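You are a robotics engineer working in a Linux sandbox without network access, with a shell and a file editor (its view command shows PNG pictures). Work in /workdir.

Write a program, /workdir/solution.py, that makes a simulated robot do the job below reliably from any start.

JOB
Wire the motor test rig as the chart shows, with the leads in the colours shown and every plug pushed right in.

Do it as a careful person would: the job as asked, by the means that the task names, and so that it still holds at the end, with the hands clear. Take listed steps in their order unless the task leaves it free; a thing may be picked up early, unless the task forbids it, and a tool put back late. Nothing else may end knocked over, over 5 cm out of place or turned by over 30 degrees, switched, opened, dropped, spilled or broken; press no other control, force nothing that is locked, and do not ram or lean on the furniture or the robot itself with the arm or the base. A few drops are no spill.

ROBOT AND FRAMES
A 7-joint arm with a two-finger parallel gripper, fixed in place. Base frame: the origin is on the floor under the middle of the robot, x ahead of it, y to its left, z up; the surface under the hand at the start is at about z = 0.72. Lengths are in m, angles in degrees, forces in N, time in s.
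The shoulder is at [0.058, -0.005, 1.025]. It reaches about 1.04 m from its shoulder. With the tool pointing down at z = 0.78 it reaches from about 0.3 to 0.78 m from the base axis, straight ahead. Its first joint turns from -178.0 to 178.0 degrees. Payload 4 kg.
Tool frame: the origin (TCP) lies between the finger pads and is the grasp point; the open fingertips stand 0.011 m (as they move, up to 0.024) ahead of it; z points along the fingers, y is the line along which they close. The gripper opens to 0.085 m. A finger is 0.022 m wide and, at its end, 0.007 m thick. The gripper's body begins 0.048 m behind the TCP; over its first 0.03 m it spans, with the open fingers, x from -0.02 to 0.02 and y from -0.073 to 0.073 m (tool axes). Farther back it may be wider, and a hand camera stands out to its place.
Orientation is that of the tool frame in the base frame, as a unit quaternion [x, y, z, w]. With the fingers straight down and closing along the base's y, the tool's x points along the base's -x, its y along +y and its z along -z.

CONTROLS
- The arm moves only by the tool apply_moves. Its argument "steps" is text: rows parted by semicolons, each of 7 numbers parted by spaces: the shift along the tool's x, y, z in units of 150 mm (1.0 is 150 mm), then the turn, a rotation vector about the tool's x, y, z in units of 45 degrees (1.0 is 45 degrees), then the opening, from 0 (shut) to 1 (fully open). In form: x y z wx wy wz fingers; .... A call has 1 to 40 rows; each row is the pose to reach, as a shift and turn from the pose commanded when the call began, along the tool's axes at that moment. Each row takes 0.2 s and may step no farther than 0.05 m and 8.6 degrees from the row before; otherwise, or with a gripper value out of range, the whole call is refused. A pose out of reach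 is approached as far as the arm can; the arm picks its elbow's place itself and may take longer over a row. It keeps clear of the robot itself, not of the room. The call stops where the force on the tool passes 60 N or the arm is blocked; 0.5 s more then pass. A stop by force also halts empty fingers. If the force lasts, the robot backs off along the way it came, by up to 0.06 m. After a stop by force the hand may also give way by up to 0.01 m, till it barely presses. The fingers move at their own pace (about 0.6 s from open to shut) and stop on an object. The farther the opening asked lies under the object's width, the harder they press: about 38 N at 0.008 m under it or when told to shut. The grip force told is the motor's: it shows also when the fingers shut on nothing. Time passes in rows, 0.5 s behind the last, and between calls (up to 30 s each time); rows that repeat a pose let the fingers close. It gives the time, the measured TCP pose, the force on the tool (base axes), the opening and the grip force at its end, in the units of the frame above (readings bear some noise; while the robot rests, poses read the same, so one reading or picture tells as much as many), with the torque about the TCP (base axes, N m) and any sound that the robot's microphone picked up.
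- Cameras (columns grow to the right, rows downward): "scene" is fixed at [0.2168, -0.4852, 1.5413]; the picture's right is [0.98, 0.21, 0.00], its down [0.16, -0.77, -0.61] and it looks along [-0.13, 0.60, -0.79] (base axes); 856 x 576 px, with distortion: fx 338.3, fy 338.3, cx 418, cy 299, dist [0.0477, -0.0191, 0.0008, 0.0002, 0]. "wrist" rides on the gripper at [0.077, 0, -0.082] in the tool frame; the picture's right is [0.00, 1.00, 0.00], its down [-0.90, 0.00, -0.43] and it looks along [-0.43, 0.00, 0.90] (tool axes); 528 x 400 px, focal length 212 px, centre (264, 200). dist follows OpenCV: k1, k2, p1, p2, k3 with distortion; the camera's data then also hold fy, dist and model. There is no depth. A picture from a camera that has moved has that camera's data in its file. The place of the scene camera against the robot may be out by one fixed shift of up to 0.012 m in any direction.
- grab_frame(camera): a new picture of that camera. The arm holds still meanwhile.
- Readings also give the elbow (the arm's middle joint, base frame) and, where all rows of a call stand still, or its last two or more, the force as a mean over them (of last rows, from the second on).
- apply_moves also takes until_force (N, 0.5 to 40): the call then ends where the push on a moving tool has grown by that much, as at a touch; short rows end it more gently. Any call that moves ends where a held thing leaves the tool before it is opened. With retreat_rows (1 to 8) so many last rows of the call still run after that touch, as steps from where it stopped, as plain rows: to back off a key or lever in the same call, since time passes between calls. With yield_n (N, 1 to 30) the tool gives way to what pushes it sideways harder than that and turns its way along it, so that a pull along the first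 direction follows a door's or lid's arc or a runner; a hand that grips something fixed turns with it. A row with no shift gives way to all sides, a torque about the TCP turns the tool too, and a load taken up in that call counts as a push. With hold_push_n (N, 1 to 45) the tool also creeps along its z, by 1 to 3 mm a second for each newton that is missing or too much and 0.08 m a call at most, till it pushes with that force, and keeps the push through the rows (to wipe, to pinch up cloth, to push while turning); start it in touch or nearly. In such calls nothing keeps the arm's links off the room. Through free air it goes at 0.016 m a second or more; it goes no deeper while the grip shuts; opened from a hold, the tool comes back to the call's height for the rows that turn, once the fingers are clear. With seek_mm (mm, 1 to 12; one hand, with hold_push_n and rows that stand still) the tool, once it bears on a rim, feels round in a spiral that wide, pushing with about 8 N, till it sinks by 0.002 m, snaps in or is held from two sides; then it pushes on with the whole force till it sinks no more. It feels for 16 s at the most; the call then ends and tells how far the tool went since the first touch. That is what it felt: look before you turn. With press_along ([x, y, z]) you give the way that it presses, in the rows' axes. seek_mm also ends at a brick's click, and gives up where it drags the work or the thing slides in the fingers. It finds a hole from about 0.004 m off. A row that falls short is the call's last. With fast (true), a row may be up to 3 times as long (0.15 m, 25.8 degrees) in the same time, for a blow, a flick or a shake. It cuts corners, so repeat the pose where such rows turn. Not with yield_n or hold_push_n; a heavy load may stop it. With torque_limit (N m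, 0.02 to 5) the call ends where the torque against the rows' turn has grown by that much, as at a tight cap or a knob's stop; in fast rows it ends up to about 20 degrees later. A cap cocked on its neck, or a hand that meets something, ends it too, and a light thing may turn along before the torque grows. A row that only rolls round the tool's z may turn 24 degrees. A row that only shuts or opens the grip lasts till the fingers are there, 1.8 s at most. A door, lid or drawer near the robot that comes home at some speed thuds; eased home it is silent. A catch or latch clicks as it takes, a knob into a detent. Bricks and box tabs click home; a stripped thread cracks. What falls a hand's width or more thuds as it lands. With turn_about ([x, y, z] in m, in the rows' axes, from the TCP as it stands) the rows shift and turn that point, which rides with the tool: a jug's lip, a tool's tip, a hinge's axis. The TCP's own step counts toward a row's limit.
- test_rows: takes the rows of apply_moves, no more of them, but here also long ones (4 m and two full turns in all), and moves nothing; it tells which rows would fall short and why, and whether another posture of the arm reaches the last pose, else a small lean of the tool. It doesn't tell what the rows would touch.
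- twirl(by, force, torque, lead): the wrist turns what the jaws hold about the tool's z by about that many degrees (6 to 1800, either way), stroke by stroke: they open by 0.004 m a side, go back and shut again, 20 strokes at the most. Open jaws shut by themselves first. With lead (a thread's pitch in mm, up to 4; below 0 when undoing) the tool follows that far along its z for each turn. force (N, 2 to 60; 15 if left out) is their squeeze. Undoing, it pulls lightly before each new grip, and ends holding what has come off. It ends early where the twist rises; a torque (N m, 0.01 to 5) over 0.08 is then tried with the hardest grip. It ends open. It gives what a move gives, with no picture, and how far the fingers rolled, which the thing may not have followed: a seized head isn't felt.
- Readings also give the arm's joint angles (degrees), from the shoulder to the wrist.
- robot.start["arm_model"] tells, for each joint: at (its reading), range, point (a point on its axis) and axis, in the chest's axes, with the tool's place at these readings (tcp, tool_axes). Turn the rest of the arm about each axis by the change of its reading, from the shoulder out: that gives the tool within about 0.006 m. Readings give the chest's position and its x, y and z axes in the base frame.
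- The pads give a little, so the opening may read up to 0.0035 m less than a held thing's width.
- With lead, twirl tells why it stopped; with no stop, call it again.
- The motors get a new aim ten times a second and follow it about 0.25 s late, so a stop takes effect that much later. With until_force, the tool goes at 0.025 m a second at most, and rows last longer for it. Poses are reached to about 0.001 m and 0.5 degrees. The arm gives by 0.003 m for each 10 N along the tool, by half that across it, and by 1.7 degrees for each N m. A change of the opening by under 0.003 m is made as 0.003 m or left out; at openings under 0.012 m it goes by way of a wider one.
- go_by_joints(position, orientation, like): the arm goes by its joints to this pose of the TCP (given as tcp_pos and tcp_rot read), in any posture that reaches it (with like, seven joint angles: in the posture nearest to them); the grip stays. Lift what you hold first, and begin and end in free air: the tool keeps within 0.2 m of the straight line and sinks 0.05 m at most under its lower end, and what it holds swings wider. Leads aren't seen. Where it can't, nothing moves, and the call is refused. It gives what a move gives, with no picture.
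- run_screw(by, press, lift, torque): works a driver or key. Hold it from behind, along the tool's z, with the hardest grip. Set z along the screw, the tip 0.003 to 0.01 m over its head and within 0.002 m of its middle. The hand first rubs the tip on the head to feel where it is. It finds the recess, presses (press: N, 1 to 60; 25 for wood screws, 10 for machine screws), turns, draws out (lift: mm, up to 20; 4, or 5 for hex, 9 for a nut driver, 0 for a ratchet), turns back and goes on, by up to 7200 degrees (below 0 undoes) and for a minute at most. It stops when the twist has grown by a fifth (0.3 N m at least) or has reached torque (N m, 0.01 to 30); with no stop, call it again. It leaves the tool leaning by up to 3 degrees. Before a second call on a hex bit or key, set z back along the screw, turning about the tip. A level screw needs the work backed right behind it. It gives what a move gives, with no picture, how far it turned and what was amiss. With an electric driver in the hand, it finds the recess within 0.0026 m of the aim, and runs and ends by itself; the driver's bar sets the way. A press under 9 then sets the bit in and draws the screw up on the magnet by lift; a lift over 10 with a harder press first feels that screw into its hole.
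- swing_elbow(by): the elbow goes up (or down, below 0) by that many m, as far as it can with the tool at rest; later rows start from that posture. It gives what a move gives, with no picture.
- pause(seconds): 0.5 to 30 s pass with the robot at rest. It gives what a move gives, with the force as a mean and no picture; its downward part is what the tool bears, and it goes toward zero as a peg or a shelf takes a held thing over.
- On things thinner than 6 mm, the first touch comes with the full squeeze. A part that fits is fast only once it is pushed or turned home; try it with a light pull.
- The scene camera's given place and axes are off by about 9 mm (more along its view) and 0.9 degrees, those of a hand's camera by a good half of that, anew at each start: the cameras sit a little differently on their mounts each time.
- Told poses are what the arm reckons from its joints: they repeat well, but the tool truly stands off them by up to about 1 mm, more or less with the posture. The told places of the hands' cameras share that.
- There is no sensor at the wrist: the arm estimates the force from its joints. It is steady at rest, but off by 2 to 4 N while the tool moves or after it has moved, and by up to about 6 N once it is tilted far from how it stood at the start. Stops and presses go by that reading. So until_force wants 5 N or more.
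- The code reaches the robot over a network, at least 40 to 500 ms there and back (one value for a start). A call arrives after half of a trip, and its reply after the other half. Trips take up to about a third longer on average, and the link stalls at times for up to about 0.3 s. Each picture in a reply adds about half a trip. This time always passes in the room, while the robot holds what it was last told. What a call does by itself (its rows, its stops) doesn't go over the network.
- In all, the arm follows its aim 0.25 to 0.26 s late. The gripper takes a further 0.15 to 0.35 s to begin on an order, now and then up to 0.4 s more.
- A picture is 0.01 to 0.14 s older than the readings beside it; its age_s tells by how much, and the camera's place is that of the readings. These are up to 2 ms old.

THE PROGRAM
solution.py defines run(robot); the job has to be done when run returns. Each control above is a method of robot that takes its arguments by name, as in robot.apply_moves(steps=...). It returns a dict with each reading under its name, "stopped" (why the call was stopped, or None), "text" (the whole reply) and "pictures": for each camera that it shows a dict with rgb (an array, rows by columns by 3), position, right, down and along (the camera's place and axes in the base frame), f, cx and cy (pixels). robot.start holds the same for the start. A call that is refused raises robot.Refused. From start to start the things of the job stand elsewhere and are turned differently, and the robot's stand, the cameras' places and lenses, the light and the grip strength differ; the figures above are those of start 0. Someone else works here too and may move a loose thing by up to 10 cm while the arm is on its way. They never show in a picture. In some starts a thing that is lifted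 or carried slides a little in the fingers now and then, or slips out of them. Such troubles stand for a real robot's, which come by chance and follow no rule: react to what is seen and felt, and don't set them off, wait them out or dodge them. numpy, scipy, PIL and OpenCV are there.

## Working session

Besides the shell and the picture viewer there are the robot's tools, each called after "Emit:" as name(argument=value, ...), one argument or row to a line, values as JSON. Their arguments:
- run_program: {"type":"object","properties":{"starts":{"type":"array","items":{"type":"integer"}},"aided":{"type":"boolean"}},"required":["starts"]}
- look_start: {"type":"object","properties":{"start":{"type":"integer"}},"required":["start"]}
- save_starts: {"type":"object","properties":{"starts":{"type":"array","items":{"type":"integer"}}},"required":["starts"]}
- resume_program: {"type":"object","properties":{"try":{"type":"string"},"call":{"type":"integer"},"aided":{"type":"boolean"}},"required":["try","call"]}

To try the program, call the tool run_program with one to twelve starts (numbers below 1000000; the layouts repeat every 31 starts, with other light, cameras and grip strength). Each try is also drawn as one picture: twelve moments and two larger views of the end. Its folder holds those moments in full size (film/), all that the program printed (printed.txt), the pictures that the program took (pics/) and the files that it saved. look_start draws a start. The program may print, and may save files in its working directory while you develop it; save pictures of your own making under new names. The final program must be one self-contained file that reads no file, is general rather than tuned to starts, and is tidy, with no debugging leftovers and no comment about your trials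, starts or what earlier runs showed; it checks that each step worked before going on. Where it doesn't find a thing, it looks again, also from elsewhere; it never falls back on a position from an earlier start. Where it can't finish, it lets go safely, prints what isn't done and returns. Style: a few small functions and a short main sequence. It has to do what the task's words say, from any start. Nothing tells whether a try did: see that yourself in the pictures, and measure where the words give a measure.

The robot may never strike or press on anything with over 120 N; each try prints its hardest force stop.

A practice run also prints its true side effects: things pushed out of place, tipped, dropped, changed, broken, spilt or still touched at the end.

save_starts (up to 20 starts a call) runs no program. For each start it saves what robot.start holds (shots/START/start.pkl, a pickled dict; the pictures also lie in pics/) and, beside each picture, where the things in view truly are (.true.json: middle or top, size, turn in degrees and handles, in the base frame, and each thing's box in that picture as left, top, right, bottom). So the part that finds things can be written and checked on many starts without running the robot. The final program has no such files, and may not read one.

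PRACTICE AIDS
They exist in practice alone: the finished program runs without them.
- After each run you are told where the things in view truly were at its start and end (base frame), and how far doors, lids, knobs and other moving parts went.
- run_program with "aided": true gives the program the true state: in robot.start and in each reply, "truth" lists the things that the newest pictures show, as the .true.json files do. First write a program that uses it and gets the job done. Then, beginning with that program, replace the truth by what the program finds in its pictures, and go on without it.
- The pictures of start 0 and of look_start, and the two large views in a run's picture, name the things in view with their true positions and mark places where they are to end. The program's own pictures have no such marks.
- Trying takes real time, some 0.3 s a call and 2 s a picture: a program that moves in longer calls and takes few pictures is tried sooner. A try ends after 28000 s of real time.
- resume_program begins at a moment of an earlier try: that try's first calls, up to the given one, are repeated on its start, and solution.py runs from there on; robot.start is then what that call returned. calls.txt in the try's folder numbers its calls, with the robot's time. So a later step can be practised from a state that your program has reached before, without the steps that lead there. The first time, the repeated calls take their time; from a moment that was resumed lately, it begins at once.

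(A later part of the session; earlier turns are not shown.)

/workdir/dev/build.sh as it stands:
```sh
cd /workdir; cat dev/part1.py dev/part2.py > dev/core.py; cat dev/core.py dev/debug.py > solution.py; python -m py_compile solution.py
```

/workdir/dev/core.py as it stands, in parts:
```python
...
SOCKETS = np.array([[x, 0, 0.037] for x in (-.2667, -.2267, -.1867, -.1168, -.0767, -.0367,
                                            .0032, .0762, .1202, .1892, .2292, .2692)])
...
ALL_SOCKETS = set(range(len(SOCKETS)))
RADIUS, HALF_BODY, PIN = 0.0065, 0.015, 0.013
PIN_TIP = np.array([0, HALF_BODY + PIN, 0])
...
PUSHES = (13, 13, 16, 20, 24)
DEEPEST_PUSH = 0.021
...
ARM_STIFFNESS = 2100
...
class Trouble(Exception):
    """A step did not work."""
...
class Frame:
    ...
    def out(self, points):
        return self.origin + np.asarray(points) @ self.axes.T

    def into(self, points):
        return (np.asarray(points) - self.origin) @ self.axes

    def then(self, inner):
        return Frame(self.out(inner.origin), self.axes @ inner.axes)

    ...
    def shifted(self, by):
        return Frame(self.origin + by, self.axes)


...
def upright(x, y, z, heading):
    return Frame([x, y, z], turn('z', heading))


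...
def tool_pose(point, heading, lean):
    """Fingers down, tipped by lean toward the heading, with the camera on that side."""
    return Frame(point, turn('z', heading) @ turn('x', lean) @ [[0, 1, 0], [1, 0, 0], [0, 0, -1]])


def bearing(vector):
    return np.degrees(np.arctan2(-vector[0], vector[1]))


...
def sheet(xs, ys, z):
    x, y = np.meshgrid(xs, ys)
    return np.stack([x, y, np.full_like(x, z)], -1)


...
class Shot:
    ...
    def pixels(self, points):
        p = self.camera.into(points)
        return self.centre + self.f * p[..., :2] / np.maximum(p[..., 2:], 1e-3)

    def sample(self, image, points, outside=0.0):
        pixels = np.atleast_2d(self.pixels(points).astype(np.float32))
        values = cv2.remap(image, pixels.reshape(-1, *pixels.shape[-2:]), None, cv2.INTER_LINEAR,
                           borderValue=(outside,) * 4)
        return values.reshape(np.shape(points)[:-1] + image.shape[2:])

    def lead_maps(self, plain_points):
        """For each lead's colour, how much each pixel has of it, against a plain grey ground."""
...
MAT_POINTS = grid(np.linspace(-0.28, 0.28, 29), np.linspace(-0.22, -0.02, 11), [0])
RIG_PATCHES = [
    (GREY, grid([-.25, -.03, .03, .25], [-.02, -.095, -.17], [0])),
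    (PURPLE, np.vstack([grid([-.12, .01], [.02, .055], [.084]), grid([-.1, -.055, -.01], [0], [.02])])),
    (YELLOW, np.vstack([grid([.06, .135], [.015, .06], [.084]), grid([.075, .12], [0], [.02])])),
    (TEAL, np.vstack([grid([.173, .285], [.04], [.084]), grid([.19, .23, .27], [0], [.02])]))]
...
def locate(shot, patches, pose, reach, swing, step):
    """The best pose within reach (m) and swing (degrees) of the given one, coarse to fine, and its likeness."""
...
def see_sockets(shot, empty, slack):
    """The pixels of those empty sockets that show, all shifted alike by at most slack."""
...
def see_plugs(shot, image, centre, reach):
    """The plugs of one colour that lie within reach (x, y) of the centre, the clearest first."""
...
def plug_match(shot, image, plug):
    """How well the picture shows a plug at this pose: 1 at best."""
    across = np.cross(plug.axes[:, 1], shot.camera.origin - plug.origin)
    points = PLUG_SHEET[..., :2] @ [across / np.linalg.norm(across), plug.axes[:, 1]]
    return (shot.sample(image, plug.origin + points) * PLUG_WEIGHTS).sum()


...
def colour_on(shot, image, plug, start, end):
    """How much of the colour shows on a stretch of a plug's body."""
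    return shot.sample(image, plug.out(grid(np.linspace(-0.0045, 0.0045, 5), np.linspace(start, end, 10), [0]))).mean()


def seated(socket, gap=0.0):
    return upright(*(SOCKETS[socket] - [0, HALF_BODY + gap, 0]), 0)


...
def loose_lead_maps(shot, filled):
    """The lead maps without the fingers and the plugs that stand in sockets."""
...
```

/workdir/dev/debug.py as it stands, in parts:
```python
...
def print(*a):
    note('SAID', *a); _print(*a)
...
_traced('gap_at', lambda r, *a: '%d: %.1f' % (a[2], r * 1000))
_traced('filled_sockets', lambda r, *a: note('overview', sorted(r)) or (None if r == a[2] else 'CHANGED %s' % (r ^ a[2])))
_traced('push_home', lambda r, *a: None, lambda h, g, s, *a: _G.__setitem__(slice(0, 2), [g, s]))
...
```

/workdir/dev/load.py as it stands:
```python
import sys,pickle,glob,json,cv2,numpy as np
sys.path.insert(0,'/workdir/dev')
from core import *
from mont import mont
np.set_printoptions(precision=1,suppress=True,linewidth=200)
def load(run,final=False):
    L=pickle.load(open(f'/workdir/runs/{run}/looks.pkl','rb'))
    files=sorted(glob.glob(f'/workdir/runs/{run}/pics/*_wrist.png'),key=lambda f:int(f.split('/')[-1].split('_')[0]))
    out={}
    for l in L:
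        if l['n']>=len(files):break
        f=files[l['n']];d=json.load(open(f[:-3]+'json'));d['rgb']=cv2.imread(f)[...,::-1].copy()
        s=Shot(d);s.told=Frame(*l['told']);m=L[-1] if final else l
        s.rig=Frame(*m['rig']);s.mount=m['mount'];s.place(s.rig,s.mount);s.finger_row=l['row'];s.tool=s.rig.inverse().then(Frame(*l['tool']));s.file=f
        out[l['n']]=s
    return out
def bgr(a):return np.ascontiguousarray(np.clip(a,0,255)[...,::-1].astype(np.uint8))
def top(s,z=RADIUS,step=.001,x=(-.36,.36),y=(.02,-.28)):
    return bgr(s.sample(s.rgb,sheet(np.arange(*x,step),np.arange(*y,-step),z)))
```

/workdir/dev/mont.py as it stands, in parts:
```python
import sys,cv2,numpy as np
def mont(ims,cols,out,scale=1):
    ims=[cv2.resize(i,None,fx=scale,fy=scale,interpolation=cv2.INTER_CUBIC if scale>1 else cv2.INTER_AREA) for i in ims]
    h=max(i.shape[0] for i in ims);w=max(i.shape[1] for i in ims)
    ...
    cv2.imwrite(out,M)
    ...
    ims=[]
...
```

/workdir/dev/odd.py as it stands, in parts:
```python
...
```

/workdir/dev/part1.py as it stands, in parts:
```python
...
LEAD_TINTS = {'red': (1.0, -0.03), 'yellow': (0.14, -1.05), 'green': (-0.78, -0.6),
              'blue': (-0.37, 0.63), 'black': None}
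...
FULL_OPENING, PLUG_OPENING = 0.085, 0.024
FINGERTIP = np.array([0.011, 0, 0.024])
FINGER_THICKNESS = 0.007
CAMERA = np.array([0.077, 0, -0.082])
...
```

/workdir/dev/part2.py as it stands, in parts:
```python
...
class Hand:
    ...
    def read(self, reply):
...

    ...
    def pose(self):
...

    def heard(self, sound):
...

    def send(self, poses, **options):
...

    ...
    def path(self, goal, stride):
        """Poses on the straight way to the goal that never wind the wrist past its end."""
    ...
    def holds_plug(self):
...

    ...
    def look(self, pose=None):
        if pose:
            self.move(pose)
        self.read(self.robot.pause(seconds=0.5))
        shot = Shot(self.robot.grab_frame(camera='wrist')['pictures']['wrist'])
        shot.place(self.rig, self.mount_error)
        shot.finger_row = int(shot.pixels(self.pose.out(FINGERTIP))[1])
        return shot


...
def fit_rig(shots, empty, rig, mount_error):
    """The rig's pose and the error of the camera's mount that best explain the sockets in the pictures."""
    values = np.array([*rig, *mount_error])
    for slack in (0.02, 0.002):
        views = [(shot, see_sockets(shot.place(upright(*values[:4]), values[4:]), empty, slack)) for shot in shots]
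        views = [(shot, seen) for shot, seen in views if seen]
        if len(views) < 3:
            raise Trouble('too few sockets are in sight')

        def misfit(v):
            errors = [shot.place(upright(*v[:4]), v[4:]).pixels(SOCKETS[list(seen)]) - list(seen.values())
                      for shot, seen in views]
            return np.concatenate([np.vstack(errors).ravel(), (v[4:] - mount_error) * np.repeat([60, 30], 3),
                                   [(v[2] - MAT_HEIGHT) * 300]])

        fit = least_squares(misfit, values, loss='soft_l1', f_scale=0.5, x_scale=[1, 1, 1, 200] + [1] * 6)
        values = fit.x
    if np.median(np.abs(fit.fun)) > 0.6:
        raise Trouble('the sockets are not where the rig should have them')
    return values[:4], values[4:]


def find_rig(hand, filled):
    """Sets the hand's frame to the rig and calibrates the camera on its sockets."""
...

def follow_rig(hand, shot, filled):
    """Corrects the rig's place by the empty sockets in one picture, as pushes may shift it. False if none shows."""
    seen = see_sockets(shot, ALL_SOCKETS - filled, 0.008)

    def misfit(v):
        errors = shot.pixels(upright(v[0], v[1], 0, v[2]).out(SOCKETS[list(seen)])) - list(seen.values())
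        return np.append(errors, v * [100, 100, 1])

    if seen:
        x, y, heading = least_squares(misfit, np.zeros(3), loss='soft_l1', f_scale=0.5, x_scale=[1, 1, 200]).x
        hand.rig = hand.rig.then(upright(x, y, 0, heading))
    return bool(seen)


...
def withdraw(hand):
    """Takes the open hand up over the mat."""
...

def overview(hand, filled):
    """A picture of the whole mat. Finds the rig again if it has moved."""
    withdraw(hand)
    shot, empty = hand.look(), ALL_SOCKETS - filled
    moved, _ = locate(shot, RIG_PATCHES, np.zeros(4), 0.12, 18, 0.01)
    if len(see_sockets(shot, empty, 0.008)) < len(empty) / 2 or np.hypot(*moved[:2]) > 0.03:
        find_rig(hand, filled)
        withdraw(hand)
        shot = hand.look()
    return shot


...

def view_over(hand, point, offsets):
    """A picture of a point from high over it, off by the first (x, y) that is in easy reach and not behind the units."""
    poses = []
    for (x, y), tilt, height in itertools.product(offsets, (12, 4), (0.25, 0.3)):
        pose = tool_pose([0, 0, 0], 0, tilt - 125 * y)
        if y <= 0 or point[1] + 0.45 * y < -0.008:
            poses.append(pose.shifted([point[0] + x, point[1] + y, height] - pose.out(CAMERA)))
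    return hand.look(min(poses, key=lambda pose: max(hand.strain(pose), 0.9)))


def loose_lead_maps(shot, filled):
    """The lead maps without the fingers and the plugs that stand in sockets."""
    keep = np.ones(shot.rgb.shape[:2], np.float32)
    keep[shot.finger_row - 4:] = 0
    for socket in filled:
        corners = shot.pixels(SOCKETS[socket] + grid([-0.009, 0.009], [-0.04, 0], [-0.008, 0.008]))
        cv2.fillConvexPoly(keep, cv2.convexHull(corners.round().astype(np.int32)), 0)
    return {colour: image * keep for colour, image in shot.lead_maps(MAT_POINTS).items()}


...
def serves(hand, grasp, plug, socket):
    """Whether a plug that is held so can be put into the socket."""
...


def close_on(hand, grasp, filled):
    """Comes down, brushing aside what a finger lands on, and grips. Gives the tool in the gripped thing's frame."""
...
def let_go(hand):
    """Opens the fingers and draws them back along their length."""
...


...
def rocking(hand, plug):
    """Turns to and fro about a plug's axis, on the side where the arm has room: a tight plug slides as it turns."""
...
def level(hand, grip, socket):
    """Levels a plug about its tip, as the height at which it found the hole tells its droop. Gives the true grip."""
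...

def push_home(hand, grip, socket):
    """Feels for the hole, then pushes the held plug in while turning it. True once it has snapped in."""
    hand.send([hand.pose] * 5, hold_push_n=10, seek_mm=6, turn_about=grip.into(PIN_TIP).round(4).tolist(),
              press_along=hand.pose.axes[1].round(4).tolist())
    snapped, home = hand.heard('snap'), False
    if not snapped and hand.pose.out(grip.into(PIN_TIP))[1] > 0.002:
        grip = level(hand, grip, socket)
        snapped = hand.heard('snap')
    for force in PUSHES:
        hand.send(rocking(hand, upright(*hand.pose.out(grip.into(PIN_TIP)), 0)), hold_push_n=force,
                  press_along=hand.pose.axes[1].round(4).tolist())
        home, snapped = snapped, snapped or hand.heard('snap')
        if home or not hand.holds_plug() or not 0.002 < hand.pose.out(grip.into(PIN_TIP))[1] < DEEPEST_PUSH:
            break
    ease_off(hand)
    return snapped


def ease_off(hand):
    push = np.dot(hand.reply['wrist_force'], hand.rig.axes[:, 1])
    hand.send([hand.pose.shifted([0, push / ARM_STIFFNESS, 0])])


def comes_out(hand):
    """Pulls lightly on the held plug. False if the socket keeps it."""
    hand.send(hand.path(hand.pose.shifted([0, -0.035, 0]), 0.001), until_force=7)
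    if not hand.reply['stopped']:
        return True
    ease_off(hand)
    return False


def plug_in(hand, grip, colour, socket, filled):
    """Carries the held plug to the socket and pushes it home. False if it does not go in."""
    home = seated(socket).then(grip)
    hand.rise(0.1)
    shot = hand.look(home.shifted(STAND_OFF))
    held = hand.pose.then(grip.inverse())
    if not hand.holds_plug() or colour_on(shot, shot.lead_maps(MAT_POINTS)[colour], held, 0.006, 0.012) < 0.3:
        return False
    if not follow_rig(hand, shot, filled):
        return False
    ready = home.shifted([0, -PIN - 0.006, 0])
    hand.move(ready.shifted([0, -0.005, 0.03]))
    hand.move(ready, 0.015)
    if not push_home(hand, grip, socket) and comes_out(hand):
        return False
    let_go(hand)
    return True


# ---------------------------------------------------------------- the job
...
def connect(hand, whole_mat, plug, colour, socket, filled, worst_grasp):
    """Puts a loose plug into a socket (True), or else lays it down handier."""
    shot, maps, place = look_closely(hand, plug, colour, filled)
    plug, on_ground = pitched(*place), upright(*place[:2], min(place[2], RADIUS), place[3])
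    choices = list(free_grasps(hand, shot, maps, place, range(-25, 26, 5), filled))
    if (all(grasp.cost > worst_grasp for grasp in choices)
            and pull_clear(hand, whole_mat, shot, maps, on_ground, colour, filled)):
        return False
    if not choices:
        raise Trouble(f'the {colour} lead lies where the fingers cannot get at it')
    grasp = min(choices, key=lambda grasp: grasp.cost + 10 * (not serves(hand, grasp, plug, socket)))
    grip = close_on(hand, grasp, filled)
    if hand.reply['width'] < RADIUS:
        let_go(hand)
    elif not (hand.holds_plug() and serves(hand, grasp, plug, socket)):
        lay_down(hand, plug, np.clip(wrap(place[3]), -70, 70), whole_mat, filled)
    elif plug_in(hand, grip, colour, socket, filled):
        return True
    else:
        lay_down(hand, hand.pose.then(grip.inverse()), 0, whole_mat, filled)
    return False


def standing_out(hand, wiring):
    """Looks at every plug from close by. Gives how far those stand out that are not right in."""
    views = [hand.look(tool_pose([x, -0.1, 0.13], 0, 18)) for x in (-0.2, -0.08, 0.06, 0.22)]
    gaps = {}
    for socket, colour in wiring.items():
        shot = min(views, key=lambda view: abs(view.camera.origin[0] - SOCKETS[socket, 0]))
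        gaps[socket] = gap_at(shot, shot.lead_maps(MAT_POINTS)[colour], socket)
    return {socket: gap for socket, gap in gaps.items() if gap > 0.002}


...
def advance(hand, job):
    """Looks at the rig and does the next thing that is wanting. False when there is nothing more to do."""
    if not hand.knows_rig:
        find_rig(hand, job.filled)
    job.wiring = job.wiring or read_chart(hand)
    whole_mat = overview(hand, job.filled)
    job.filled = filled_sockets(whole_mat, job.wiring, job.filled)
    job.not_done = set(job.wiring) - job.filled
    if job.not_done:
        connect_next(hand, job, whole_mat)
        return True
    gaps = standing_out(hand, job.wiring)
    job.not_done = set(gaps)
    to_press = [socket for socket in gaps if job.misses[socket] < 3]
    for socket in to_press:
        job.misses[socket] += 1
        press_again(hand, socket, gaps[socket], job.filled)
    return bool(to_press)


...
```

View /workdir/v/c.png

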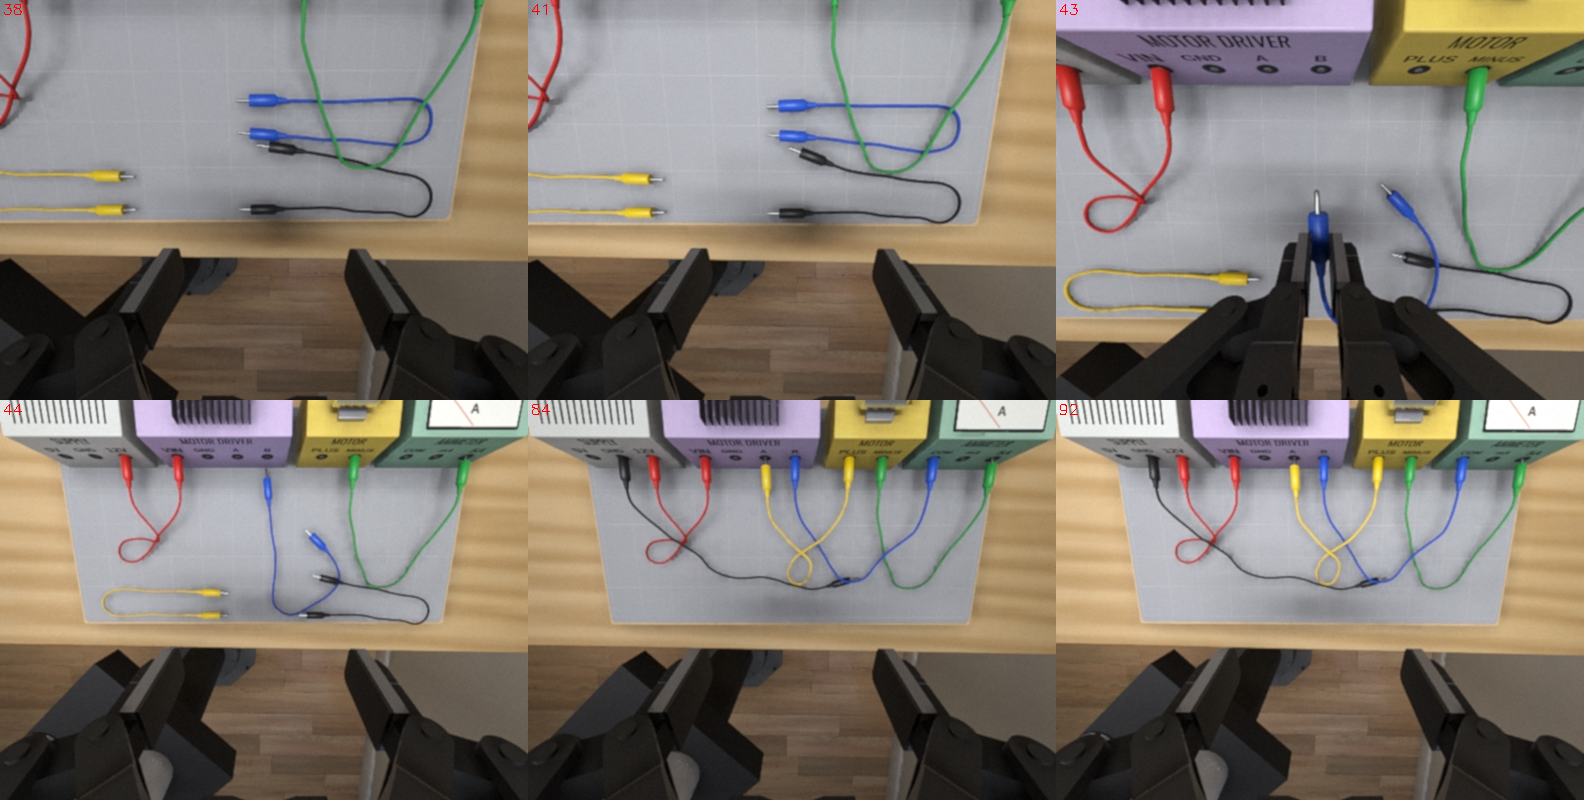

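```bash
cd /workdir && python - <<'EOF'
s=open('dev/part2.py').read()
a=s.index('def overview');b=s.index('def view_over')
s=s[:a]+'''def plugs_shown(shot, wiring):
    """The sockets in front of which the picture shows their plug's colour."""
    maps = shot.lead_maps(MAT_POINTS)
    return {socket for socket, colour in wiring.items() if colour_on(shot, maps[colour], seated(socket), -0.013, 0) > 0.4}


def overview(hand, wiring, filled):
    """A picture of the whole mat. Finds the rig again if it has moved."""
    withdraw(hand)
    shot = hand.look()
    in_place = plugs_shown(shot, wiring).union(see_sockets(shot, ALL_SOCKETS - filled, 0.008))
    moved, _ = locate(shot, RIG_PATCHES, np.zeros(4), 0.12, 18, 0.01)
    if len(in_place) < len(SOCKETS) / 2 or np.hypot(*moved[:2]) > 0.03:
        find_rig(hand, filled)
        withdraw(hand)
        shot = hand.look()
    return shot


def view_of_sockets(hand, x):
    return hand.look(tool_pose([x, -0.1, 0.13], 0, 18))


def filled_sockets(hand, whole_mat, wiring, filled):
    """The sockets that have their plug. Where the overview tells of a change, looks again from both sides."""
    shown = plugs_shown(whole_mat, wiring)
    sure = shown & filled
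    for socket in shown ^ filled:
        x = np.clip(SOCKETS[socket, 0], -0.12, 0.14)
        if all(socket in plugs_shown(view_of_sockets(hand, x + side), wiring) for side in (-0.08, 0.08)):
            sure.add(socket)
    return sure


'''+s[b:]
s=s.replace("if len(views) < 3:","if len(views) < min(3, len(empty)):")
s=s.replace('''    """Corrects the rig's place by the empty sockets in one picture, as pushes may shift it. False if none shows."""''','''    """Corrects the rig's place by the empty sockets in one picture, as pushes may shift it."""''')
s=s.replace('''    if seen:
        x, y, heading = least_squares(misfit, np.zeros(3), loss='soft_l1', f_scale=0.5, x_scale=[1, 1, 200]).x
        hand.rig = hand.rig.then(upright(x, y, 0, heading))
    return bool(seen)
''','''    hand.knows_rig = bool(seen)
    if seen:
        x, y, heading = least_squares(misfit, np.zeros(3), loss='soft_l1', f_scale=0.5, x_scale=[1, 1, 200]).x
        hand.rig = hand.rig.then(upright(x, y, 0, heading))
''')
s=s.replace('''    if not follow_rig(hand, shot, filled):
        return False
''','''    follow_rig(hand, shot, filled)
    if not hand.knows_rig:
        return False
''')
s=s.replace("views = [hand.look(tool_pose([x, -0.1, 0.13], 0, 18)) for x in","views = [view_of_sockets(hand, x) for x in")
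s=s.replace("overview(hand, job.filled)","overview(hand, job.wiring, job.filled)").replace("filled_sockets(whole_mat, job.wiring","filled_sockets(hand, whole_mat, job.wiring")
s=s.replace('''        job.misses[socket] += 1
        press_again''','''        job.misses[socket] += 1
        job.filled.discard(socket)
        press_again''')
a=s.index('def push_home');b=s.index('def comes_out')
s=s[:a]+'''def ease_off(hand):
    push = np.dot(hand.reply['wrist_force'], hand.rig.axes[:, 1])
    hand.send([hand.pose.shifted([0, push / ARM_STIFFNESS, 0])])


def press(hand, poses, force, **options):
    """Goes through the poses while pushing the held plug toward the units. True if it snaps in."""
    hand.send(poses, hold_push_n=force, press_along=hand.pose.axes[1].round(4).tolist(), **options)
    if not hand.holds_plug():
        ease_off(hand)
        raise Trouble('a plug slipped in the fingers')
    return hand.heard('snap')


def push_home(hand, grip, socket):
    """Feels for the hole, then pushes the held plug in while turning it. True once it has snapped in."""
    def tip():
        return hand.pose.out(grip.into(PIN_TIP))

    snapped = press(hand, [hand.pose] * 5, 10, seek_mm=6, turn_about=grip.into(PIN_TIP).round(4).tolist())
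    if not snapped and tip()[1] > 0.002:
        grip = level(hand, grip, socket)
        snapped = hand.heard('snap')
    for force in PUSHES:
        last_push = snapped
        snapped |= press(hand, rocking(hand, upright(*tip(), 0)), force)
        if last_push or not 0.002 < tip()[1] < DEEPEST_PUSH:
            break
    ease_off(hand)
    return snapped


'''+s[b:]
s=s.replace('''    grip = close_on(hand, grasp, filled)
    if hand.reply['width'] < RADIUS:
        let_go(hand)
    elif not (hand.holds_plug() and serves(hand, grasp, plug, socket)):''','''    grip = close_on(hand, grasp, filled)
    is_deep = grip.origin[2] - grasp.grip.origin[2] < 0.004
    if hand.reply['width'] < RADIUS:
        let_go(hand)
    elif not (hand.holds_plug() and is_deep and serves(hand, grasp, plug, socket)):''')
open('dev/part2.py','w').write(s)
d=open('dev/debug.py').read()
d=d.replace("None if r == a[2] else 'CHANGED %s' % (r ^ a[2])","None if r == a[3] else 'CHANGED %s' % (r ^ a[3])")
open('dev/debug.py','w').write(d)
EOF
sh dev/build.sh
cat > dev/t_shown.py <<'EOF'
import sys;sys.path.insert(0,'/workdir/dev')
from load import *
import re,os
W={2:'red',3:'red',1:'black',4:'black',5:'yellow',7:'yellow',8:'green',11:'green',6:'blue',9:'blue'}
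for d in sorted(glob.glob('/workdir/runs/02[123]_*')):
    run=os.path.basename(d);S=load(run);L=open(d+'/log.txt').read().split('\n');pic=None;cnt=[];lo=1;hi=0
    for l in L:
        m=re.search(r'pic (\d+)',l)
        if m:pic=int(m[1])
        if l.startswith('overview'):
            filled=set(eval(l[9:]));s=S[pic];maps=s.lead_maps(MAT_POINTS)
            cnt.append(len(plugs_shown(s,W).union(see_sockets(s,ALL_SOCKETS-filled,.008))))
            for k,c in W.items():
                v=colour_on(s,maps[c],seated(k),-.013,0)
                if k in filled:lo=min(lo,v)
                else:hi=max(hi,v)
    V=[S[n] for n in sorted(S)[-4:]];M=[v.lead_maps(MAT_POINTS) for v in V];side=[]
    for k,c in W.items():
        for v,m in zip(V,M):
            if abs(v.camera.origin[0]-SOCKETS[k,0])<(.215 if k==11 else .19 if k==1 else .15):side.append((round(float(colour_on(v,m[c],seated(k),-.013,0)),2),k))
    print(run,min(cnt),'filled>=%.2f empty<=%.2f'%(lo,hi),sorted(side)[:2])
EOF
python dev/t_shown.py
```

```text
021_start15 12 filled>=0.69 empty<=0.00 [(0.63, 1), (0.65, 4)]
021_start17 12 filled>=0.79 empty<=0.00 [(0.72, 1), (0.72, 4)]
021_start2 12 filled>=0.77 empty<=0.00 [(0.71, 1), (0.71, 4)]
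021_start20 12 filled>=0.72 empty<=0.00 [(0.66, 1), (0.67, 4)]
022_start1 12 filled>=0.76 empty<=0.00 [(0.69, 1), (0.71, 4)]
022_start17 12 filled>=0.77 empty<=0.00 [(0.65, 4), (0.71, 4)]
022_start20 12 filled>=0.74 empty<=0.00 [(0.68, 1), (0.68, 4)]
022_start3 12 filled>=0.67 empty<=0.00 [(0.61, 1), (0.67, 4)]
022_start4 12 filled>=0.64 empty<=0.00 [(0.68, 1), (0.69, 4)]
022_start5 12 filled>=0.71 empty<=0.00 [(0.67, 1), (0.68, 1)]
023_start6 12 filled>=0.69 empty<=0.00 [(0.64, 1), (0.67, 4)]
023_start7 12 filled>=0.69 empty<=0.20 [(0.68, 1), (0.69, 4)]
```

```bash
cd /workdir && python - <<'EOF'
import sys;sys.path.insert(0,'/workdir/dev')
from load import *
S=load('023_start7')
for n in (80,84,92):
    s=S[n];print(n,locate(s,RIG_PATCHES,np.zeros(4),.12,18,.01)[0]*[1000,1000,1000,1],see_sockets(s,{0,4,10},.008).keys())
EOF
```

```text
80 [-2.2 -1.1  0.  -0. ] dict_keys([0, 4, 10])
84 [  6.7 -30.    0.    3.3] dict_keys([0, 4, 10])
92 [11.1 15.6  0.   0.3] dict_keys([0, 4, 10])
```

Emit:
run_program(
  starts=[8,10,11,12,13,14,16,18],
)

```text
start 8: the program ran to its end; ended at 544 s after 306 calls; force stops 0; side effects: none; picture: runs/024_start8/film.png
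truly, at the start (base frame, m): red test lead middle [0.32, 0.459, 0.742]; red plug middle [0.391, 0.366, 0.746], turned 48.0 degrees; red plug middle [0.419, 0.397, 0.746], turned 47.0 degrees; black test lead middle [0.557, 0.142, 0.742]; black plug middle [0.458, 0.204, 0.746], turned 47.0 degrees; black plug middle [0.487, 0.235, 0.746], turned 48.0 degrees; yellow test lead middle [0.27, 0.404, 0.742]; yellow plug middle [0.341, 0.311, 0.746], turned 48.0 degrees; yellow plug middle [0.369, 0.342, 0.746], turned 47.0 degrees; green test lead middle [0.371, 0.513, 0.742]; green plug middle [0.441, 0.42, 0.746], turned 48.0 degrees; green plug middle [0.469, 0.451, 0.746], turned 47.0 degrees; blue test lead middle [0.607, 0.197, 0.742]; blue plug middle [0.508, 0.258, 0.746], turned 47.0 degrees; blue plug middle [0.537, 0.289, 0.746], turned 48.0 degrees
truly, at the end (base frame, m): red test lead middle [0.363, 0.454, 0.757]; red plug middle [0.464, 0.498, 0.776], turned 138.0 degrees; red plug middle [0.412, 0.545, 0.776], turned 137.0 degrees; black test lead middle [0.395, 0.436, 0.768]; black plug middle [0.493, 0.471, 0.776], turned -45.0 degrees; black plug middle [0.382, 0.572, 0.776], turned -42.0 degrees; yellow test lead middle [0.486, 0.328, 0.758]; yellow plug middle [0.606, 0.367, 0.776], turned 138.0 degrees; yellow plug middle [0.523, 0.443, 0.776], turned 138.0 degrees; green test lead middle [0.619, 0.21, 0.757]; green plug middle [0.748, 0.237, 0.776], turned 138.0 degrees; green plug middle [0.638, 0.337, 0.776], turned 139.0 degrees; blue test lead middle [0.551, 0.279, 0.759]; blue plug middle [0.552, 0.416, 0.776], turned -41.0 degrees; blue plug middle [0.689, 0.291, 0.776], turned -42.0 degrees; test rig board middle [0.5, 0.367, 0.787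], turned -42.0 degrees

start 10: the program ran to its end; ended at 613 s after 293 calls; force stops 0; side effects: none; picture: runs/024_start10/film.png
truly, at the start (base frame, m): red test lead middle [0.41, 0.294, 0.742]; red plug middle [0.479, 0.2, 0.746], turned 47.0 degrees; red plug middle [0.508, 0.231, 0.746], turned 47.0 degrees; black test lead middle [0.642, -0.027, 0.742]; black plug middle [0.544, 0.037, 0.746], turned 47.0 degrees; black plug middle [0.573, 0.068, 0.746], turned 47.0 degrees; yellow test lead middle [0.359, 0.24, 0.742]; yellow plug middle [0.428, 0.146, 0.746], turned 47.0 degrees; yellow plug middle [0.457, 0.177, 0.746], turned 47.0 degrees; green test lead middle [0.461, 0.348, 0.742]; green plug middle [0.53, 0.254, 0.746], turned 47.0 degrees; green plug middle [0.559, 0.284, 0.746], turned 47.0 degrees; blue test lead middle [0.692, 0.027, 0.742]; blue plug middle [0.595, 0.091, 0.746], turned 47.0 degrees; blue plug middle [0.624, 0.121, 0.746], turned 47.0 degrees
truly, at the end (base frame, m): red test lead middle [0.454, 0.289, 0.757]; red plug middle [0.554, 0.331, 0.776], turned 137.0 degrees; red plug middle [0.503, 0.379, 0.776], turned 136.0 degrees; black test lead middle [0.447, 0.284, 0.76]; black plug middle [0.474, 0.406, 0.776], turned -43.0 degrees; black plug middle [0.583, 0.303, 0.776], turned -43.0 degrees; yellow test lead middle [0.579, 0.155, 0.759]; yellow plug middle [0.694, 0.198, 0.776], turned 137.0 degrees; yellow plug middle [0.612, 0.276, 0.776], turned 137.0 degrees; green test lead middle [0.705, 0.041, 0.757]; green plug middle [0.835, 0.066, 0.776], turned 137.0 degrees; green plug middle [0.726, 0.168, 0.776], turned 138.0 degrees; blue test lead middle [0.637, 0.111, 0.759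]; blue plug middle [0.641, 0.248, 0.776], turned -42.0 degrees; blue plug middle [0.776, 0.121, 0.776], turned 136.0 degrees; test rig board middle [0.588, 0.199, 0.787], turned -43.0 degrees

start 11: the program ran to its end; ended at 563 s after 305 calls; force stops 0; side effects: none; picture: runs/024_start11/film.png
truly, at the start (base frame, m): red test lead middle [0.321, 0.375, 0.742]; red plug middle [0.394, 0.284, 0.746], turned 49.0 degrees; red plug middle [0.421, 0.316, 0.746], turned 49.0 degrees; black test lead middle [0.565, 0.064, 0.742]; black plug middle [0.465, 0.124, 0.746], turned 49.0 degrees; black plug middle [0.493, 0.155, 0.746], turned 49.0 degrees; yellow test lead middle [0.272, 0.319, 0.742]; yellow plug middle [0.345, 0.228, 0.746], turned 49.0 degrees; yellow plug middle [0.373, 0.26, 0.746], turned 49.0 degrees; green test lead middle [0.37, 0.431, 0.742]; green plug middle [0.442, 0.34, 0.746], turned 49.0 degrees; green plug middle [0.47, 0.371, 0.746], turned 49.0 degrees; blue test lead middle [0.614, 0.12, 0.742]; blue plug middle [0.514, 0.179, 0.746], turned 49.0 degrees; blue plug middle [0.541, 0.211, 0.746], turned 49.0 degrees
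truly, at the end (base frame, m): red test lead middle [0.365, 0.372, 0.757]; red plug middle [0.463, 0.418, 0.776], turned 140.0 degrees; red plug middle [0.411, 0.463, 0.776], turned 139.0 degrees; black test lead middle [0.398, 0.354, 0.768]; black plug middle [0.494, 0.391, 0.776], turned -40.0 degrees; black plug middle [0.38, 0.49, 0.776], turned -40.0 degrees; yellow test lead middle [0.49, 0.248, 0.758]; yellow plug middle [0.609, 0.291, 0.776], turned 139.0 degrees; yellow plug middle [0.524, 0.365, 0.776], turned 140.0 degrees; green test lead middle [0.626, 0.134, 0.757]; green plug middle [0.754, 0.164, 0.776], turned 140.0 degrees; green plug middle [0.642, 0.262, 0.776], turned 140.0 degrees; blue test lead middle [0.556, 0.201, 0.759]; blue plug middle [0.554, 0.339, 0.776], turned -40.0 degrees; blue plug middle [0.694, 0.217, 0.776], turned -41.0 degrees; test rig board middle [0.502, 0.287, 0.787], turned -41.0 degrees

start 12: the program ran to its end; ended at 737 s after 343 calls; force stops 0; side effects: none; picture: runs/024_start12/film.png
truly, at the start (base frame, m): red test lead middle [0.375, 0.324, 0.742]; red plug middle [0.446, 0.231, 0.746], turned 48.0 degrees; red plug middle [0.474, 0.262, 0.746], turned 48.0 degrees; black test lead middle [0.612, 0.007, 0.742]; black plug middle [0.513, 0.069, 0.746], turned 47.0 degrees; black plug middle [0.542, 0.1, 0.746], turned 48.0 degrees; yellow test lead middle [0.325, 0.269, 0.742]; yellow plug middle [0.396, 0.176, 0.746], turned 48.0 degrees; yellow plug middle [0.424, 0.207, 0.746], turned 48.0 degrees; green test lead middle [0.425, 0.378, 0.742]; green plug middle [0.496, 0.285, 0.746], turned 48.0 degrees; green plug middle [0.524, 0.316, 0.746], turned 48.0 degrees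; blue test lead middle [0.662, 0.062, 0.742]; blue plug middle [0.563, 0.123, 0.746], turned 47.0 degrees; blue plug middle [0.592, 0.154, 0.746], turned 48.0 degrees
truly, at the end (base frame, m): red test lead middle [0.441, 0.345, 0.764]; red plug middle [0.519, 0.363, 0.776], turned 137.0 degrees; red plug middle [0.467, 0.41, 0.776], turned 137.0 degrees; black test lead middle [0.455, 0.3, 0.759]; black plug middle [0.549, 0.336, 0.776], turned -41.0 degrees; black plug middle [0.438, 0.437, 0.776], turned -41.0 degrees; yellow test lead middle [0.534, 0.202, 0.761]; yellow plug middle [0.661, 0.232, 0.776], turned 142.0 degrees; yellow plug middle [0.578, 0.309, 0.776], turned 138.0 degrees; green test lead middle [0.673, 0.077, 0.757]; green plug middle [0.804, 0.102, 0.776], turned 138.0 degrees; green plug middle [0.694, 0.203, 0.776], turned 139.0 degrees; blue test lead middle [0.606, 0.144, 0.759]; blue plug middle [0.608, 0.282, 0.776], turned -41.0 degrees; blue plug middle [0.745, 0.156, 0.776], turned 137.0 degrees; test rig board middle [0.555, 0.232, 0.787], turned -42.0 degrees
a move was stopped: stopped in row 2: the held thing left the tool; the commanded pose is now the measured one

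start 13: the program ran to its end; ended at 648 s after 317 calls; force stops 0; side effects: none; picture: runs/024_start13/film.png
truly, at the start (base frame, m): red test lead middle [0.237, 0.393, 0.742]; red plug middle [0.306, 0.299, 0.746], turned 47.0 degrees; red plug middle [0.335, 0.33, 0.746], turned 47.0 degrees; black test lead middle [0.47, 0.073, 0.742]; black plug middle [0.372, 0.136, 0.746], turned 47.0 degrees; black plug middle [0.4, 0.167, 0.746], turned 47.0 degrees; yellow test lead middle [0.186, 0.339, 0.742]; yellow plug middle [0.255, 0.245, 0.746], turned 47.0 degrees; yellow plug middle [0.284, 0.276, 0.746], turned 47.0 degrees; green test lead middle [0.287, 0.447, 0.742]; green plug middle [0.357, 0.353, 0.746], turned 47.0 degrees; green plug middle [0.385, 0.384, 0.746], turned 47.0 degrees; blue test lead middle [0.52, 0.127, 0.742]; blue plug middle [0.422, 0.19, 0.746], turned 47.0 degrees; blue plug middle [0.451, 0.221, 0.746], turned 47.0 degrees; test rig board middle [0.414, 0.298, 0.787], turned -43.0 degrees
truly, at the end (base frame, m): red test lead middle [0.302, 0.412, 0.765]; red plug middle [0.38, 0.43, 0.776], turned 136.0 degrees; red plug middle [0.329, 0.478, 0.776], turned 137.0 degrees; black test lead middle [0.314, 0.37, 0.766]; black plug middle [0.41, 0.403, 0.776], turned -44.0 degrees; black plug middle [0.3, 0.506, 0.776], turned -42.0 degrees; yellow test lead middle [0.4, 0.261, 0.758]; yellow plug middle [0.521, 0.298, 0.776], turned 138.0 degrees; yellow plug middle [0.439, 0.376, 0.776], turned 138.0 degrees; green test lead middle [0.531, 0.143, 0.757]; green plug middle [0.662, 0.166, 0.776], turned 138.0 degrees; green plug middle [0.553, 0.268, 0.776], turned 138.0 degrees; blue test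 lead middle [0.465, 0.21, 0.759]; blue plug middle [0.468, 0.348, 0.776], turned -42.0 degrees; blue plug middle [0.604, 0.221, 0.776], turned -43.0 degrees; test rig board middle [0.415, 0.299, 0.787], turned -43.0 degrees

start 14: the program ran to its end; ended at 586 s after 294 calls; force stops 0; side effects: none; picture: runs/024_start14/film.png
truly, at the start (base frame, m): red test lead middle [0.333, 0.459, 0.742]; red plug middle [0.396, 0.361, 0.746], turned 43.0 degrees; red plug middle [0.427, 0.389, 0.746], turned 43.0 degrees; black test lead middle [0.545, 0.124, 0.742]; black plug middle [0.451, 0.194, 0.746], turned 43.0 degrees; black plug middle [0.482, 0.223, 0.746], turned 43.0 degrees; yellow test lead middle [0.279, 0.408, 0.742]; yellow plug middle [0.342, 0.31, 0.746], turned 43.0 degrees; yellow plug middle [0.373, 0.339, 0.746], turned 43.0 degrees; green test lead middle [0.387, 0.509, 0.742]; green plug middle [0.45, 0.411, 0.746], turned 43.0 degrees; green plug middle [0.481, 0.44, 0.746], turned 43.0 degrees; blue test lead middle [0.599, 0.175, 0.742]; blue plug middle [0.505, 0.244, 0.746], turned 43.0 degrees; blue plug middle [0.536, 0.273, 0.746], turned 43.0 degrees; test rig board middle [0.504, 0.352, 0.787], turned -47.0 degrees
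truly, at the end (base frame, m): red test lead middle [0.376, 0.451, 0.757]; red plug middle [0.479, 0.487, 0.776], turned 134.0 degrees; red plug middle [0.431, 0.538, 0.776], turned 133.0 degrees; black test lead middle [0.37, 0.446, 0.761]; black plug middle [0.404, 0.567, 0.776], turned -46.0 degrees; black plug middle [0.506, 0.457, 0.776], turned -47.0 degrees; yellow test lead middle [0.488, 0.315, 0.758]; yellow plug middle [0.611, 0.346, 0.776], turned 134.0 degrees; yellow plug middle [0.534, 0.428, 0.776], turned 134.0 degrees; green test lead middle [0.612, 0.188, 0.757]; green plug middle [0.743, 0.205, 0.776], turned 134.0 degrees; green plug middle [0.641, 0.313, 0.776], turned 134.0 degrees; blue test lead middle [0.549, 0.262, 0.759]; blue plug middle [0.561, 0.399, 0.776], turned -46.0 degrees; blue plug middle [0.688, 0.263, 0.776], turned 132.0 degrees; test rig board middle [0.505, 0.353, 0.787], turned -47.0 degrees

start 16: the program ran to its end; ended at 560 s after 295 calls; force stops 0; side effects: none; picture: runs/024_start16/film.png
truly, at the start (base frame, m): red test lead middle [0.404, 0.381, 0.742]; red plug middle [0.47, 0.285, 0.746], turned 45.0 degrees; red plug middle [0.5, 0.315, 0.746], turned 45.0 degrees; black test lead middle [0.626, 0.054, 0.742]; black plug middle [0.53, 0.121, 0.746], turned 45.0 degrees; black plug middle [0.56, 0.15, 0.746], turned 45.0 degrees; yellow test lead middle [0.351, 0.329, 0.742]; yellow plug middle [0.418, 0.233, 0.746], turned 45.0 degrees; yellow plug middle [0.447, 0.263, 0.746], turned 45.0 degrees; green test lead middle [0.456, 0.434, 0.742]; green plug middle [0.522, 0.338, 0.746], turned 45.0 degrees; green plug middle [0.552, 0.367, 0.746], turned 45.0 degrees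; blue test lead middle [0.678, 0.107, 0.742]; blue plug middle [0.582, 0.173, 0.746], turned 45.0 degrees; blue plug middle [0.612, 0.203, 0.746], turned 45.0 degrees
truly, at the end (base frame, m): red test lead middle [0.447, 0.374, 0.757]; red plug middle [0.548, 0.414, 0.776], turned 136.0 degrees; red plug middle [0.499, 0.463, 0.776], turned 135.0 degrees; black test lead middle [0.441, 0.369, 0.761]; black plug middle [0.471, 0.492, 0.776], turned -44.0 degrees; black plug middle [0.577, 0.386, 0.776], turned -45.0 degrees; yellow test lead middle [0.568, 0.238, 0.759]; yellow plug middle [0.685, 0.277, 0.776], turned 136.0 degrees; yellow plug middle [0.605, 0.357, 0.776], turned 135.0 degrees; green test lead middle [0.691, 0.12, 0.757]; green plug middle [0.821, 0.141, 0.776], turned 136.0 degrees; green plug middle [0.716, 0.246, 0.776], turned 136.0 degrees; blue test lead middle [0.626, 0.191, 0.759]; blue plug middle [0.633, 0.329, 0.776], turned -44.0 degrees; blue plug middle [0.765, 0.198, 0.776], turned -45.0 degrees; test rig board middle [0.579, 0.281, 0.787], turned -45.0 degrees

start 18: the program ran to its end; ended at 620 s after 296 calls; force stops 0; side effects: none; picture: runs/024_start18/film.png
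truly, at the start (base frame, m): red test lead middle [0.29, 0.41, 0.742]; red plug middle [0.363, 0.319, 0.746], turned 49.0 degrees; red plug middle [0.39, 0.351, 0.746], turned 49.0 degrees; black test lead middle [0.535, 0.1, 0.742]; black plug middle [0.435, 0.159, 0.746], turned 49.0 degrees; black plug middle [0.462, 0.191, 0.746], turned 49.0 degrees; yellow test lead middle [0.242, 0.354, 0.742]; yellow plug middle [0.315, 0.263, 0.746], turned 49.0 degrees; yellow plug middle [0.342, 0.295, 0.746], turned 49.0 degrees; green test lead middle [0.339, 0.466, 0.742]; green plug middle [0.411, 0.375, 0.746], turned 49.0 degrees; green plug middle [0.439, 0.407, 0.746], turned 49.0 degrees; blue test lead middle [0.584, 0.156, 0.742]; blue plug middle [0.483, 0.215, 0.746], turned 49.0 degrees; blue plug middle [0.511, 0.247, 0.746], turned 49.0 degrees
truly, at the end (base frame, m): red test lead middle [0.334, 0.407, 0.757]; red plug middle [0.432, 0.453, 0.776], turned 140.0 degrees; red plug middle [0.379, 0.499, 0.776], turned 139.0 degrees; black test lead middle [0.328, 0.401, 0.761]; black plug middle [0.349, 0.525, 0.776], turned -40.0 degrees; black plug middle [0.462, 0.427, 0.776], turned -41.0 degrees; yellow test lead middle [0.464, 0.279, 0.759]; yellow plug middle [0.578, 0.327, 0.776], turned 140.0 degrees; yellow plug middle [0.493, 0.401, 0.776], turned 139.0 degrees; green test lead middle [0.595, 0.17, 0.757]; green plug middle [0.724, 0.2, 0.776], turned 140.0 degrees; green plug middle [0.611, 0.298, 0.776], turned 140.0 degrees; blue test lead middle [0.525, 0.237, 0.759]; blue plug middle [0.523, 0.374, 0.776], turned -40.0 degrees; blue plug middle [0.663, 0.253, 0.776], turned 138.0 degrees; test rig board middle [0.472, 0.323, 0.787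], turned -41.0 degrees
```

```bash
cd /workdir; python dev/odd.py 024
```

```text
== 024_start10
p49#280 n10 gaps -2.5 -1.0
== 024_start11
p33#181 n6 black 1 [85 -181 7 82 0] |h82 r0 l15 o24 $1.2 |dz3.3 w12.0 |seek[0 10.2 -0] 13:15.8* 13:16.9
p52#292 n10 gaps -2.0 -0.5
== 024_start12
p33#182 n6 black 1 [84 -182 7 86 0] |h86 r0 l15 o24 $1.3 |dz2.8 w12.5 |SAID a move was stopped: stopped in row 2: the held thing left the tool; the commanded pos
p36#198 n6 black 1 [79 -183 7 90 0] |h90 r0 l15 o24 $1.3 |dz3.1 w12.2 |seek[0 10.2 0] 13:12.6 13:15.4* 16:17.5
p58#330 n10 gaps -1.5 -0.5
== 024_start13
p33#185 n6 black 1 [85 -180 7 86 0] |h86 r0 l15 o24 $1.3 |dz3.3 w12.2 |seek[0 12.6 -0] 13:15.4* 13:15.9
p55#304 n10 gaps -1.5 -0.5
== 024_start14
p49#281 n10 gaps -1.5 -0.5
== 024_start16
p49#282 n10 gaps -1.5 -0.5
== 024_start18
p49#283 n10 gaps -2.0 -0.5
== 024_start8
p33#178 n6 black 1 [85 -181 7 85 0] |h85 r0 l15 o24 $1.3 |dz3.7 w12.4 |seek[-0 12.2 -2]* 13:13.6
p55#293 n10 gaps -2.0 -1.0
```

```bash
cd /workdir && python - <<'EOF'
import sys;sys.path.insert(0,'/workdir/dev')
from load import *
ims=[]
for r in (8,11,12,13,10,14):
    S=load(f'024_start{r}');s=S[33];m=loose_lead_maps(s,{2,3,6,8,9,11})['black']
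    print(r,[np.r_[p.origin[:2]*1000,bearing(p.axes[:,1])].round().tolist() for p in see_plugs(s,m,(0,-.14),(.4,.14))],
      [round(float(max(plug_match(s,m,upright(x,y+dy,RADIUS,90)) for dy in np.arange(-.004,.0041,.001) for x in np.arange(.08,.089,.001))),2) for y in (-.184,-.228)])
    P=sheet(np.arange(0,.2,.0008),np.arange(-.15,-.27,-.0008),RADIUS)
    ims.append(np.vstack([bgr(s.sample(s.rgb,P)),cv2.cvtColor((s.sample(m,P)*255).astype(np.uint8),cv2.COLOR_GRAY2BGR)]))
mont(ims,6,'/workdir/v/c.png')
EOF
python dev/brief.py 024_start8 | sed -n '9,13p' | cut -c1-200
```

```text
8 [[84.0, -180.0, 80.0]] [0.76, 0.14]
11 [[85.0, -180.0, 80.0]] [0.68, 0.24]
12 [[84.0, -183.0, 90.0]] [0.79, 0.35]
13 [[85.0, -180.0, 90.0]] [0.7, 0.03]
10 [[84.0, -227.0, 90.0], [84.0, -185.0, 90.0]] [0.72, 0.77]
14 [[85.0, -227.0, 90.0], [85.0, -183.0, 90.0]] [0.74, 0.76]
p33#178 n6 black 1 [85 -181 7 85 0] |h85 r0 l15 o24 $1.3 |dz3.7 w12.4 |seek[-0 12.2 -2]* 13:13.6
p37#203 n7 yellow 5 [-88 -185 7 -90 0] |h-90 r0 l15 o24 $0.2 |dz1.2 w12.0 |seek[-0 13.7 -1]* 13:13.8
p41#227 n8 yellow 7 [-81 -224 7 -129 0] |h-129 r0 l15 o24 $0.2 |dz1.1 w12.0 |seek[-0 12.9 -1]* 13:13.8
p48#260 n9 black 4 [60 -241 7 -117 0] |h-117 r0 l15 o24 $0.2 |dz1.2 w12.0 |seek[-1 12.9 -0]* 13:13.6
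p55#293 n10 2:-1.0 7:-1.0 11:-1.0 9:-1.5 1:-1.5 3:-1.0 5:-1.0 8:-1.0 6:-1.0 4:-2.0
```

View /workdir/v/c.png

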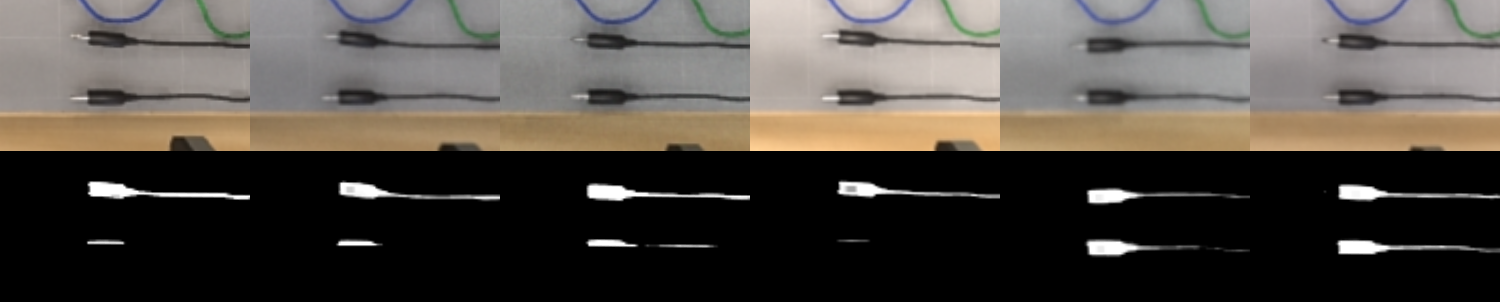

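```bash
cd /workdir && python - <<'EOF'
import sys;sys.path.insert(0,'/workdir/dev')
from load import *
import os
out=[]
for d in sorted(glob.glob('/workdir/runs/02[1234]_*')):
    run=os.path.basename(d);S=load(run);s=S[8]
    dark=(s.rgb.max(-1)<75)
    # fingertips in the chart view, against the light mat
    rows=[]
    for c0,c1 in ((120,230),(300,400)):
        col=dark[:,c0:c1];r=np.where(col.sum(1)>=6)[0];r=r[r>236];rows.append(int(r.min()))
    s=S[9];tip=s.pixels(s.tool.out([.011,0,.011]))[1]
    out.append('%s:%d/%d/%d/%d'%(run[9:],min(rows),tip,s.finger_row,s.pixels([0.08,-.24,RADIUS])[1]))
print('real/open tip/old row/y=-240:',' '.join(out))
EOF
```

```text
real/open tip/old row/y=-240: 15:242/236/223/222 17:249/242/229/224 2:239/233/220/221 20:244/239/226/223 1:255/249/235/226 17:249/242/229/223 20:244/239/226/222 3:251/243/230/223 4:244/238/224/221 5:241/236/223/222 6:253/247/232/226 7:249/242/228/223 10:249/242/228/224 11:237/228/215/219 12:237/226/214/219 13:237/226/212/216 14:237/228/216/218 16:237/241/227/222 18:237/229/216/218 8:237/226/215/220
```

```bash
cd /workdir && python - <<'EOF'
p=open('dev/part1.py').read()
p=p.replace("FINGERTIP = np.array([0.011, 0, 0.024])\n","FINGERTIP, OPEN_FINGERTIP = np.array([0.011, 0, 0.024]), np.array([0.011, 0, 0.011])\n")
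open('dev/part1.py','w').write(p)
s=open('dev/part2.py').read()
s=s.replace("self.pose.out(FINGERTIP))[1])","self.pose.out(OPEN_FINGERTIP))[1])").replace("keep[shot.finger_row - 4:] = 0","keep[shot.finger_row:] = 0")
s=s.replace("np.hypot(*moved[:2]) > 0.03","abs(moved[0]) > 0.025")
open('dev/part2.py','w').write(s)
EOF
sh dev/build.sh
cat > dev/t_count.py <<'EOF'
import sys;sys.path.insert(0,'/workdir/dev')
from load import *
import re,os
W={2:'red',3:'red',1:'black',4:'black',5:'yellow',7:'yellow',8:'green',11:'green',6:'blue',9:'blue'}
for d in sorted(glob.glob('/workdir/runs/02[1234]_*')):
    run=os.path.basename(d);S=load(run);L=open(d+'/log.txt').read().split('\n');pic=None;bad=[];mx=0
    for l in L:
        m=re.search(r'pic (\d+)',l)
        if m:pic=int(m[1])
        if l.startswith('overview'):
            filled=set(eval(l[9:]));s=S[pic];s.finger_row=int(s.pixels(s.tool.out(OPEN_FINGERTIP))[1]);maps=loose_lead_maps(s,filled)
            mx=max(mx,abs(locate(s,RIG_PATCHES,np.zeros(4),.12,18,.01)[0][0]))
            for c in LEAD_TINTS:
                want=sum(1 for k in W if W[k]==c and k not in filled)
                if want:
                    got=see_plugs(s,maps[c],(0,-.14),(.4,.14))
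                    if len(got)!=want:bad.append(f'p{pic} {c} {len(got)}/{want}')
    if bad or mx>.015:print(run,'dx%.0f'%(mx*1000),bad)
EOF
python dev/t_count.py
```

```text
022_start4 dx17 []
023_start7 dx11 ['p59 black 1/2', 'p62 black 1/2', 'p66 black 1/2', 'p69 black 1/2', 'p73 black 1/2', 'p76 black 1/2', 'p80 black 1/2', 'p92 black 0/1']
024_start13 dx16 []
```

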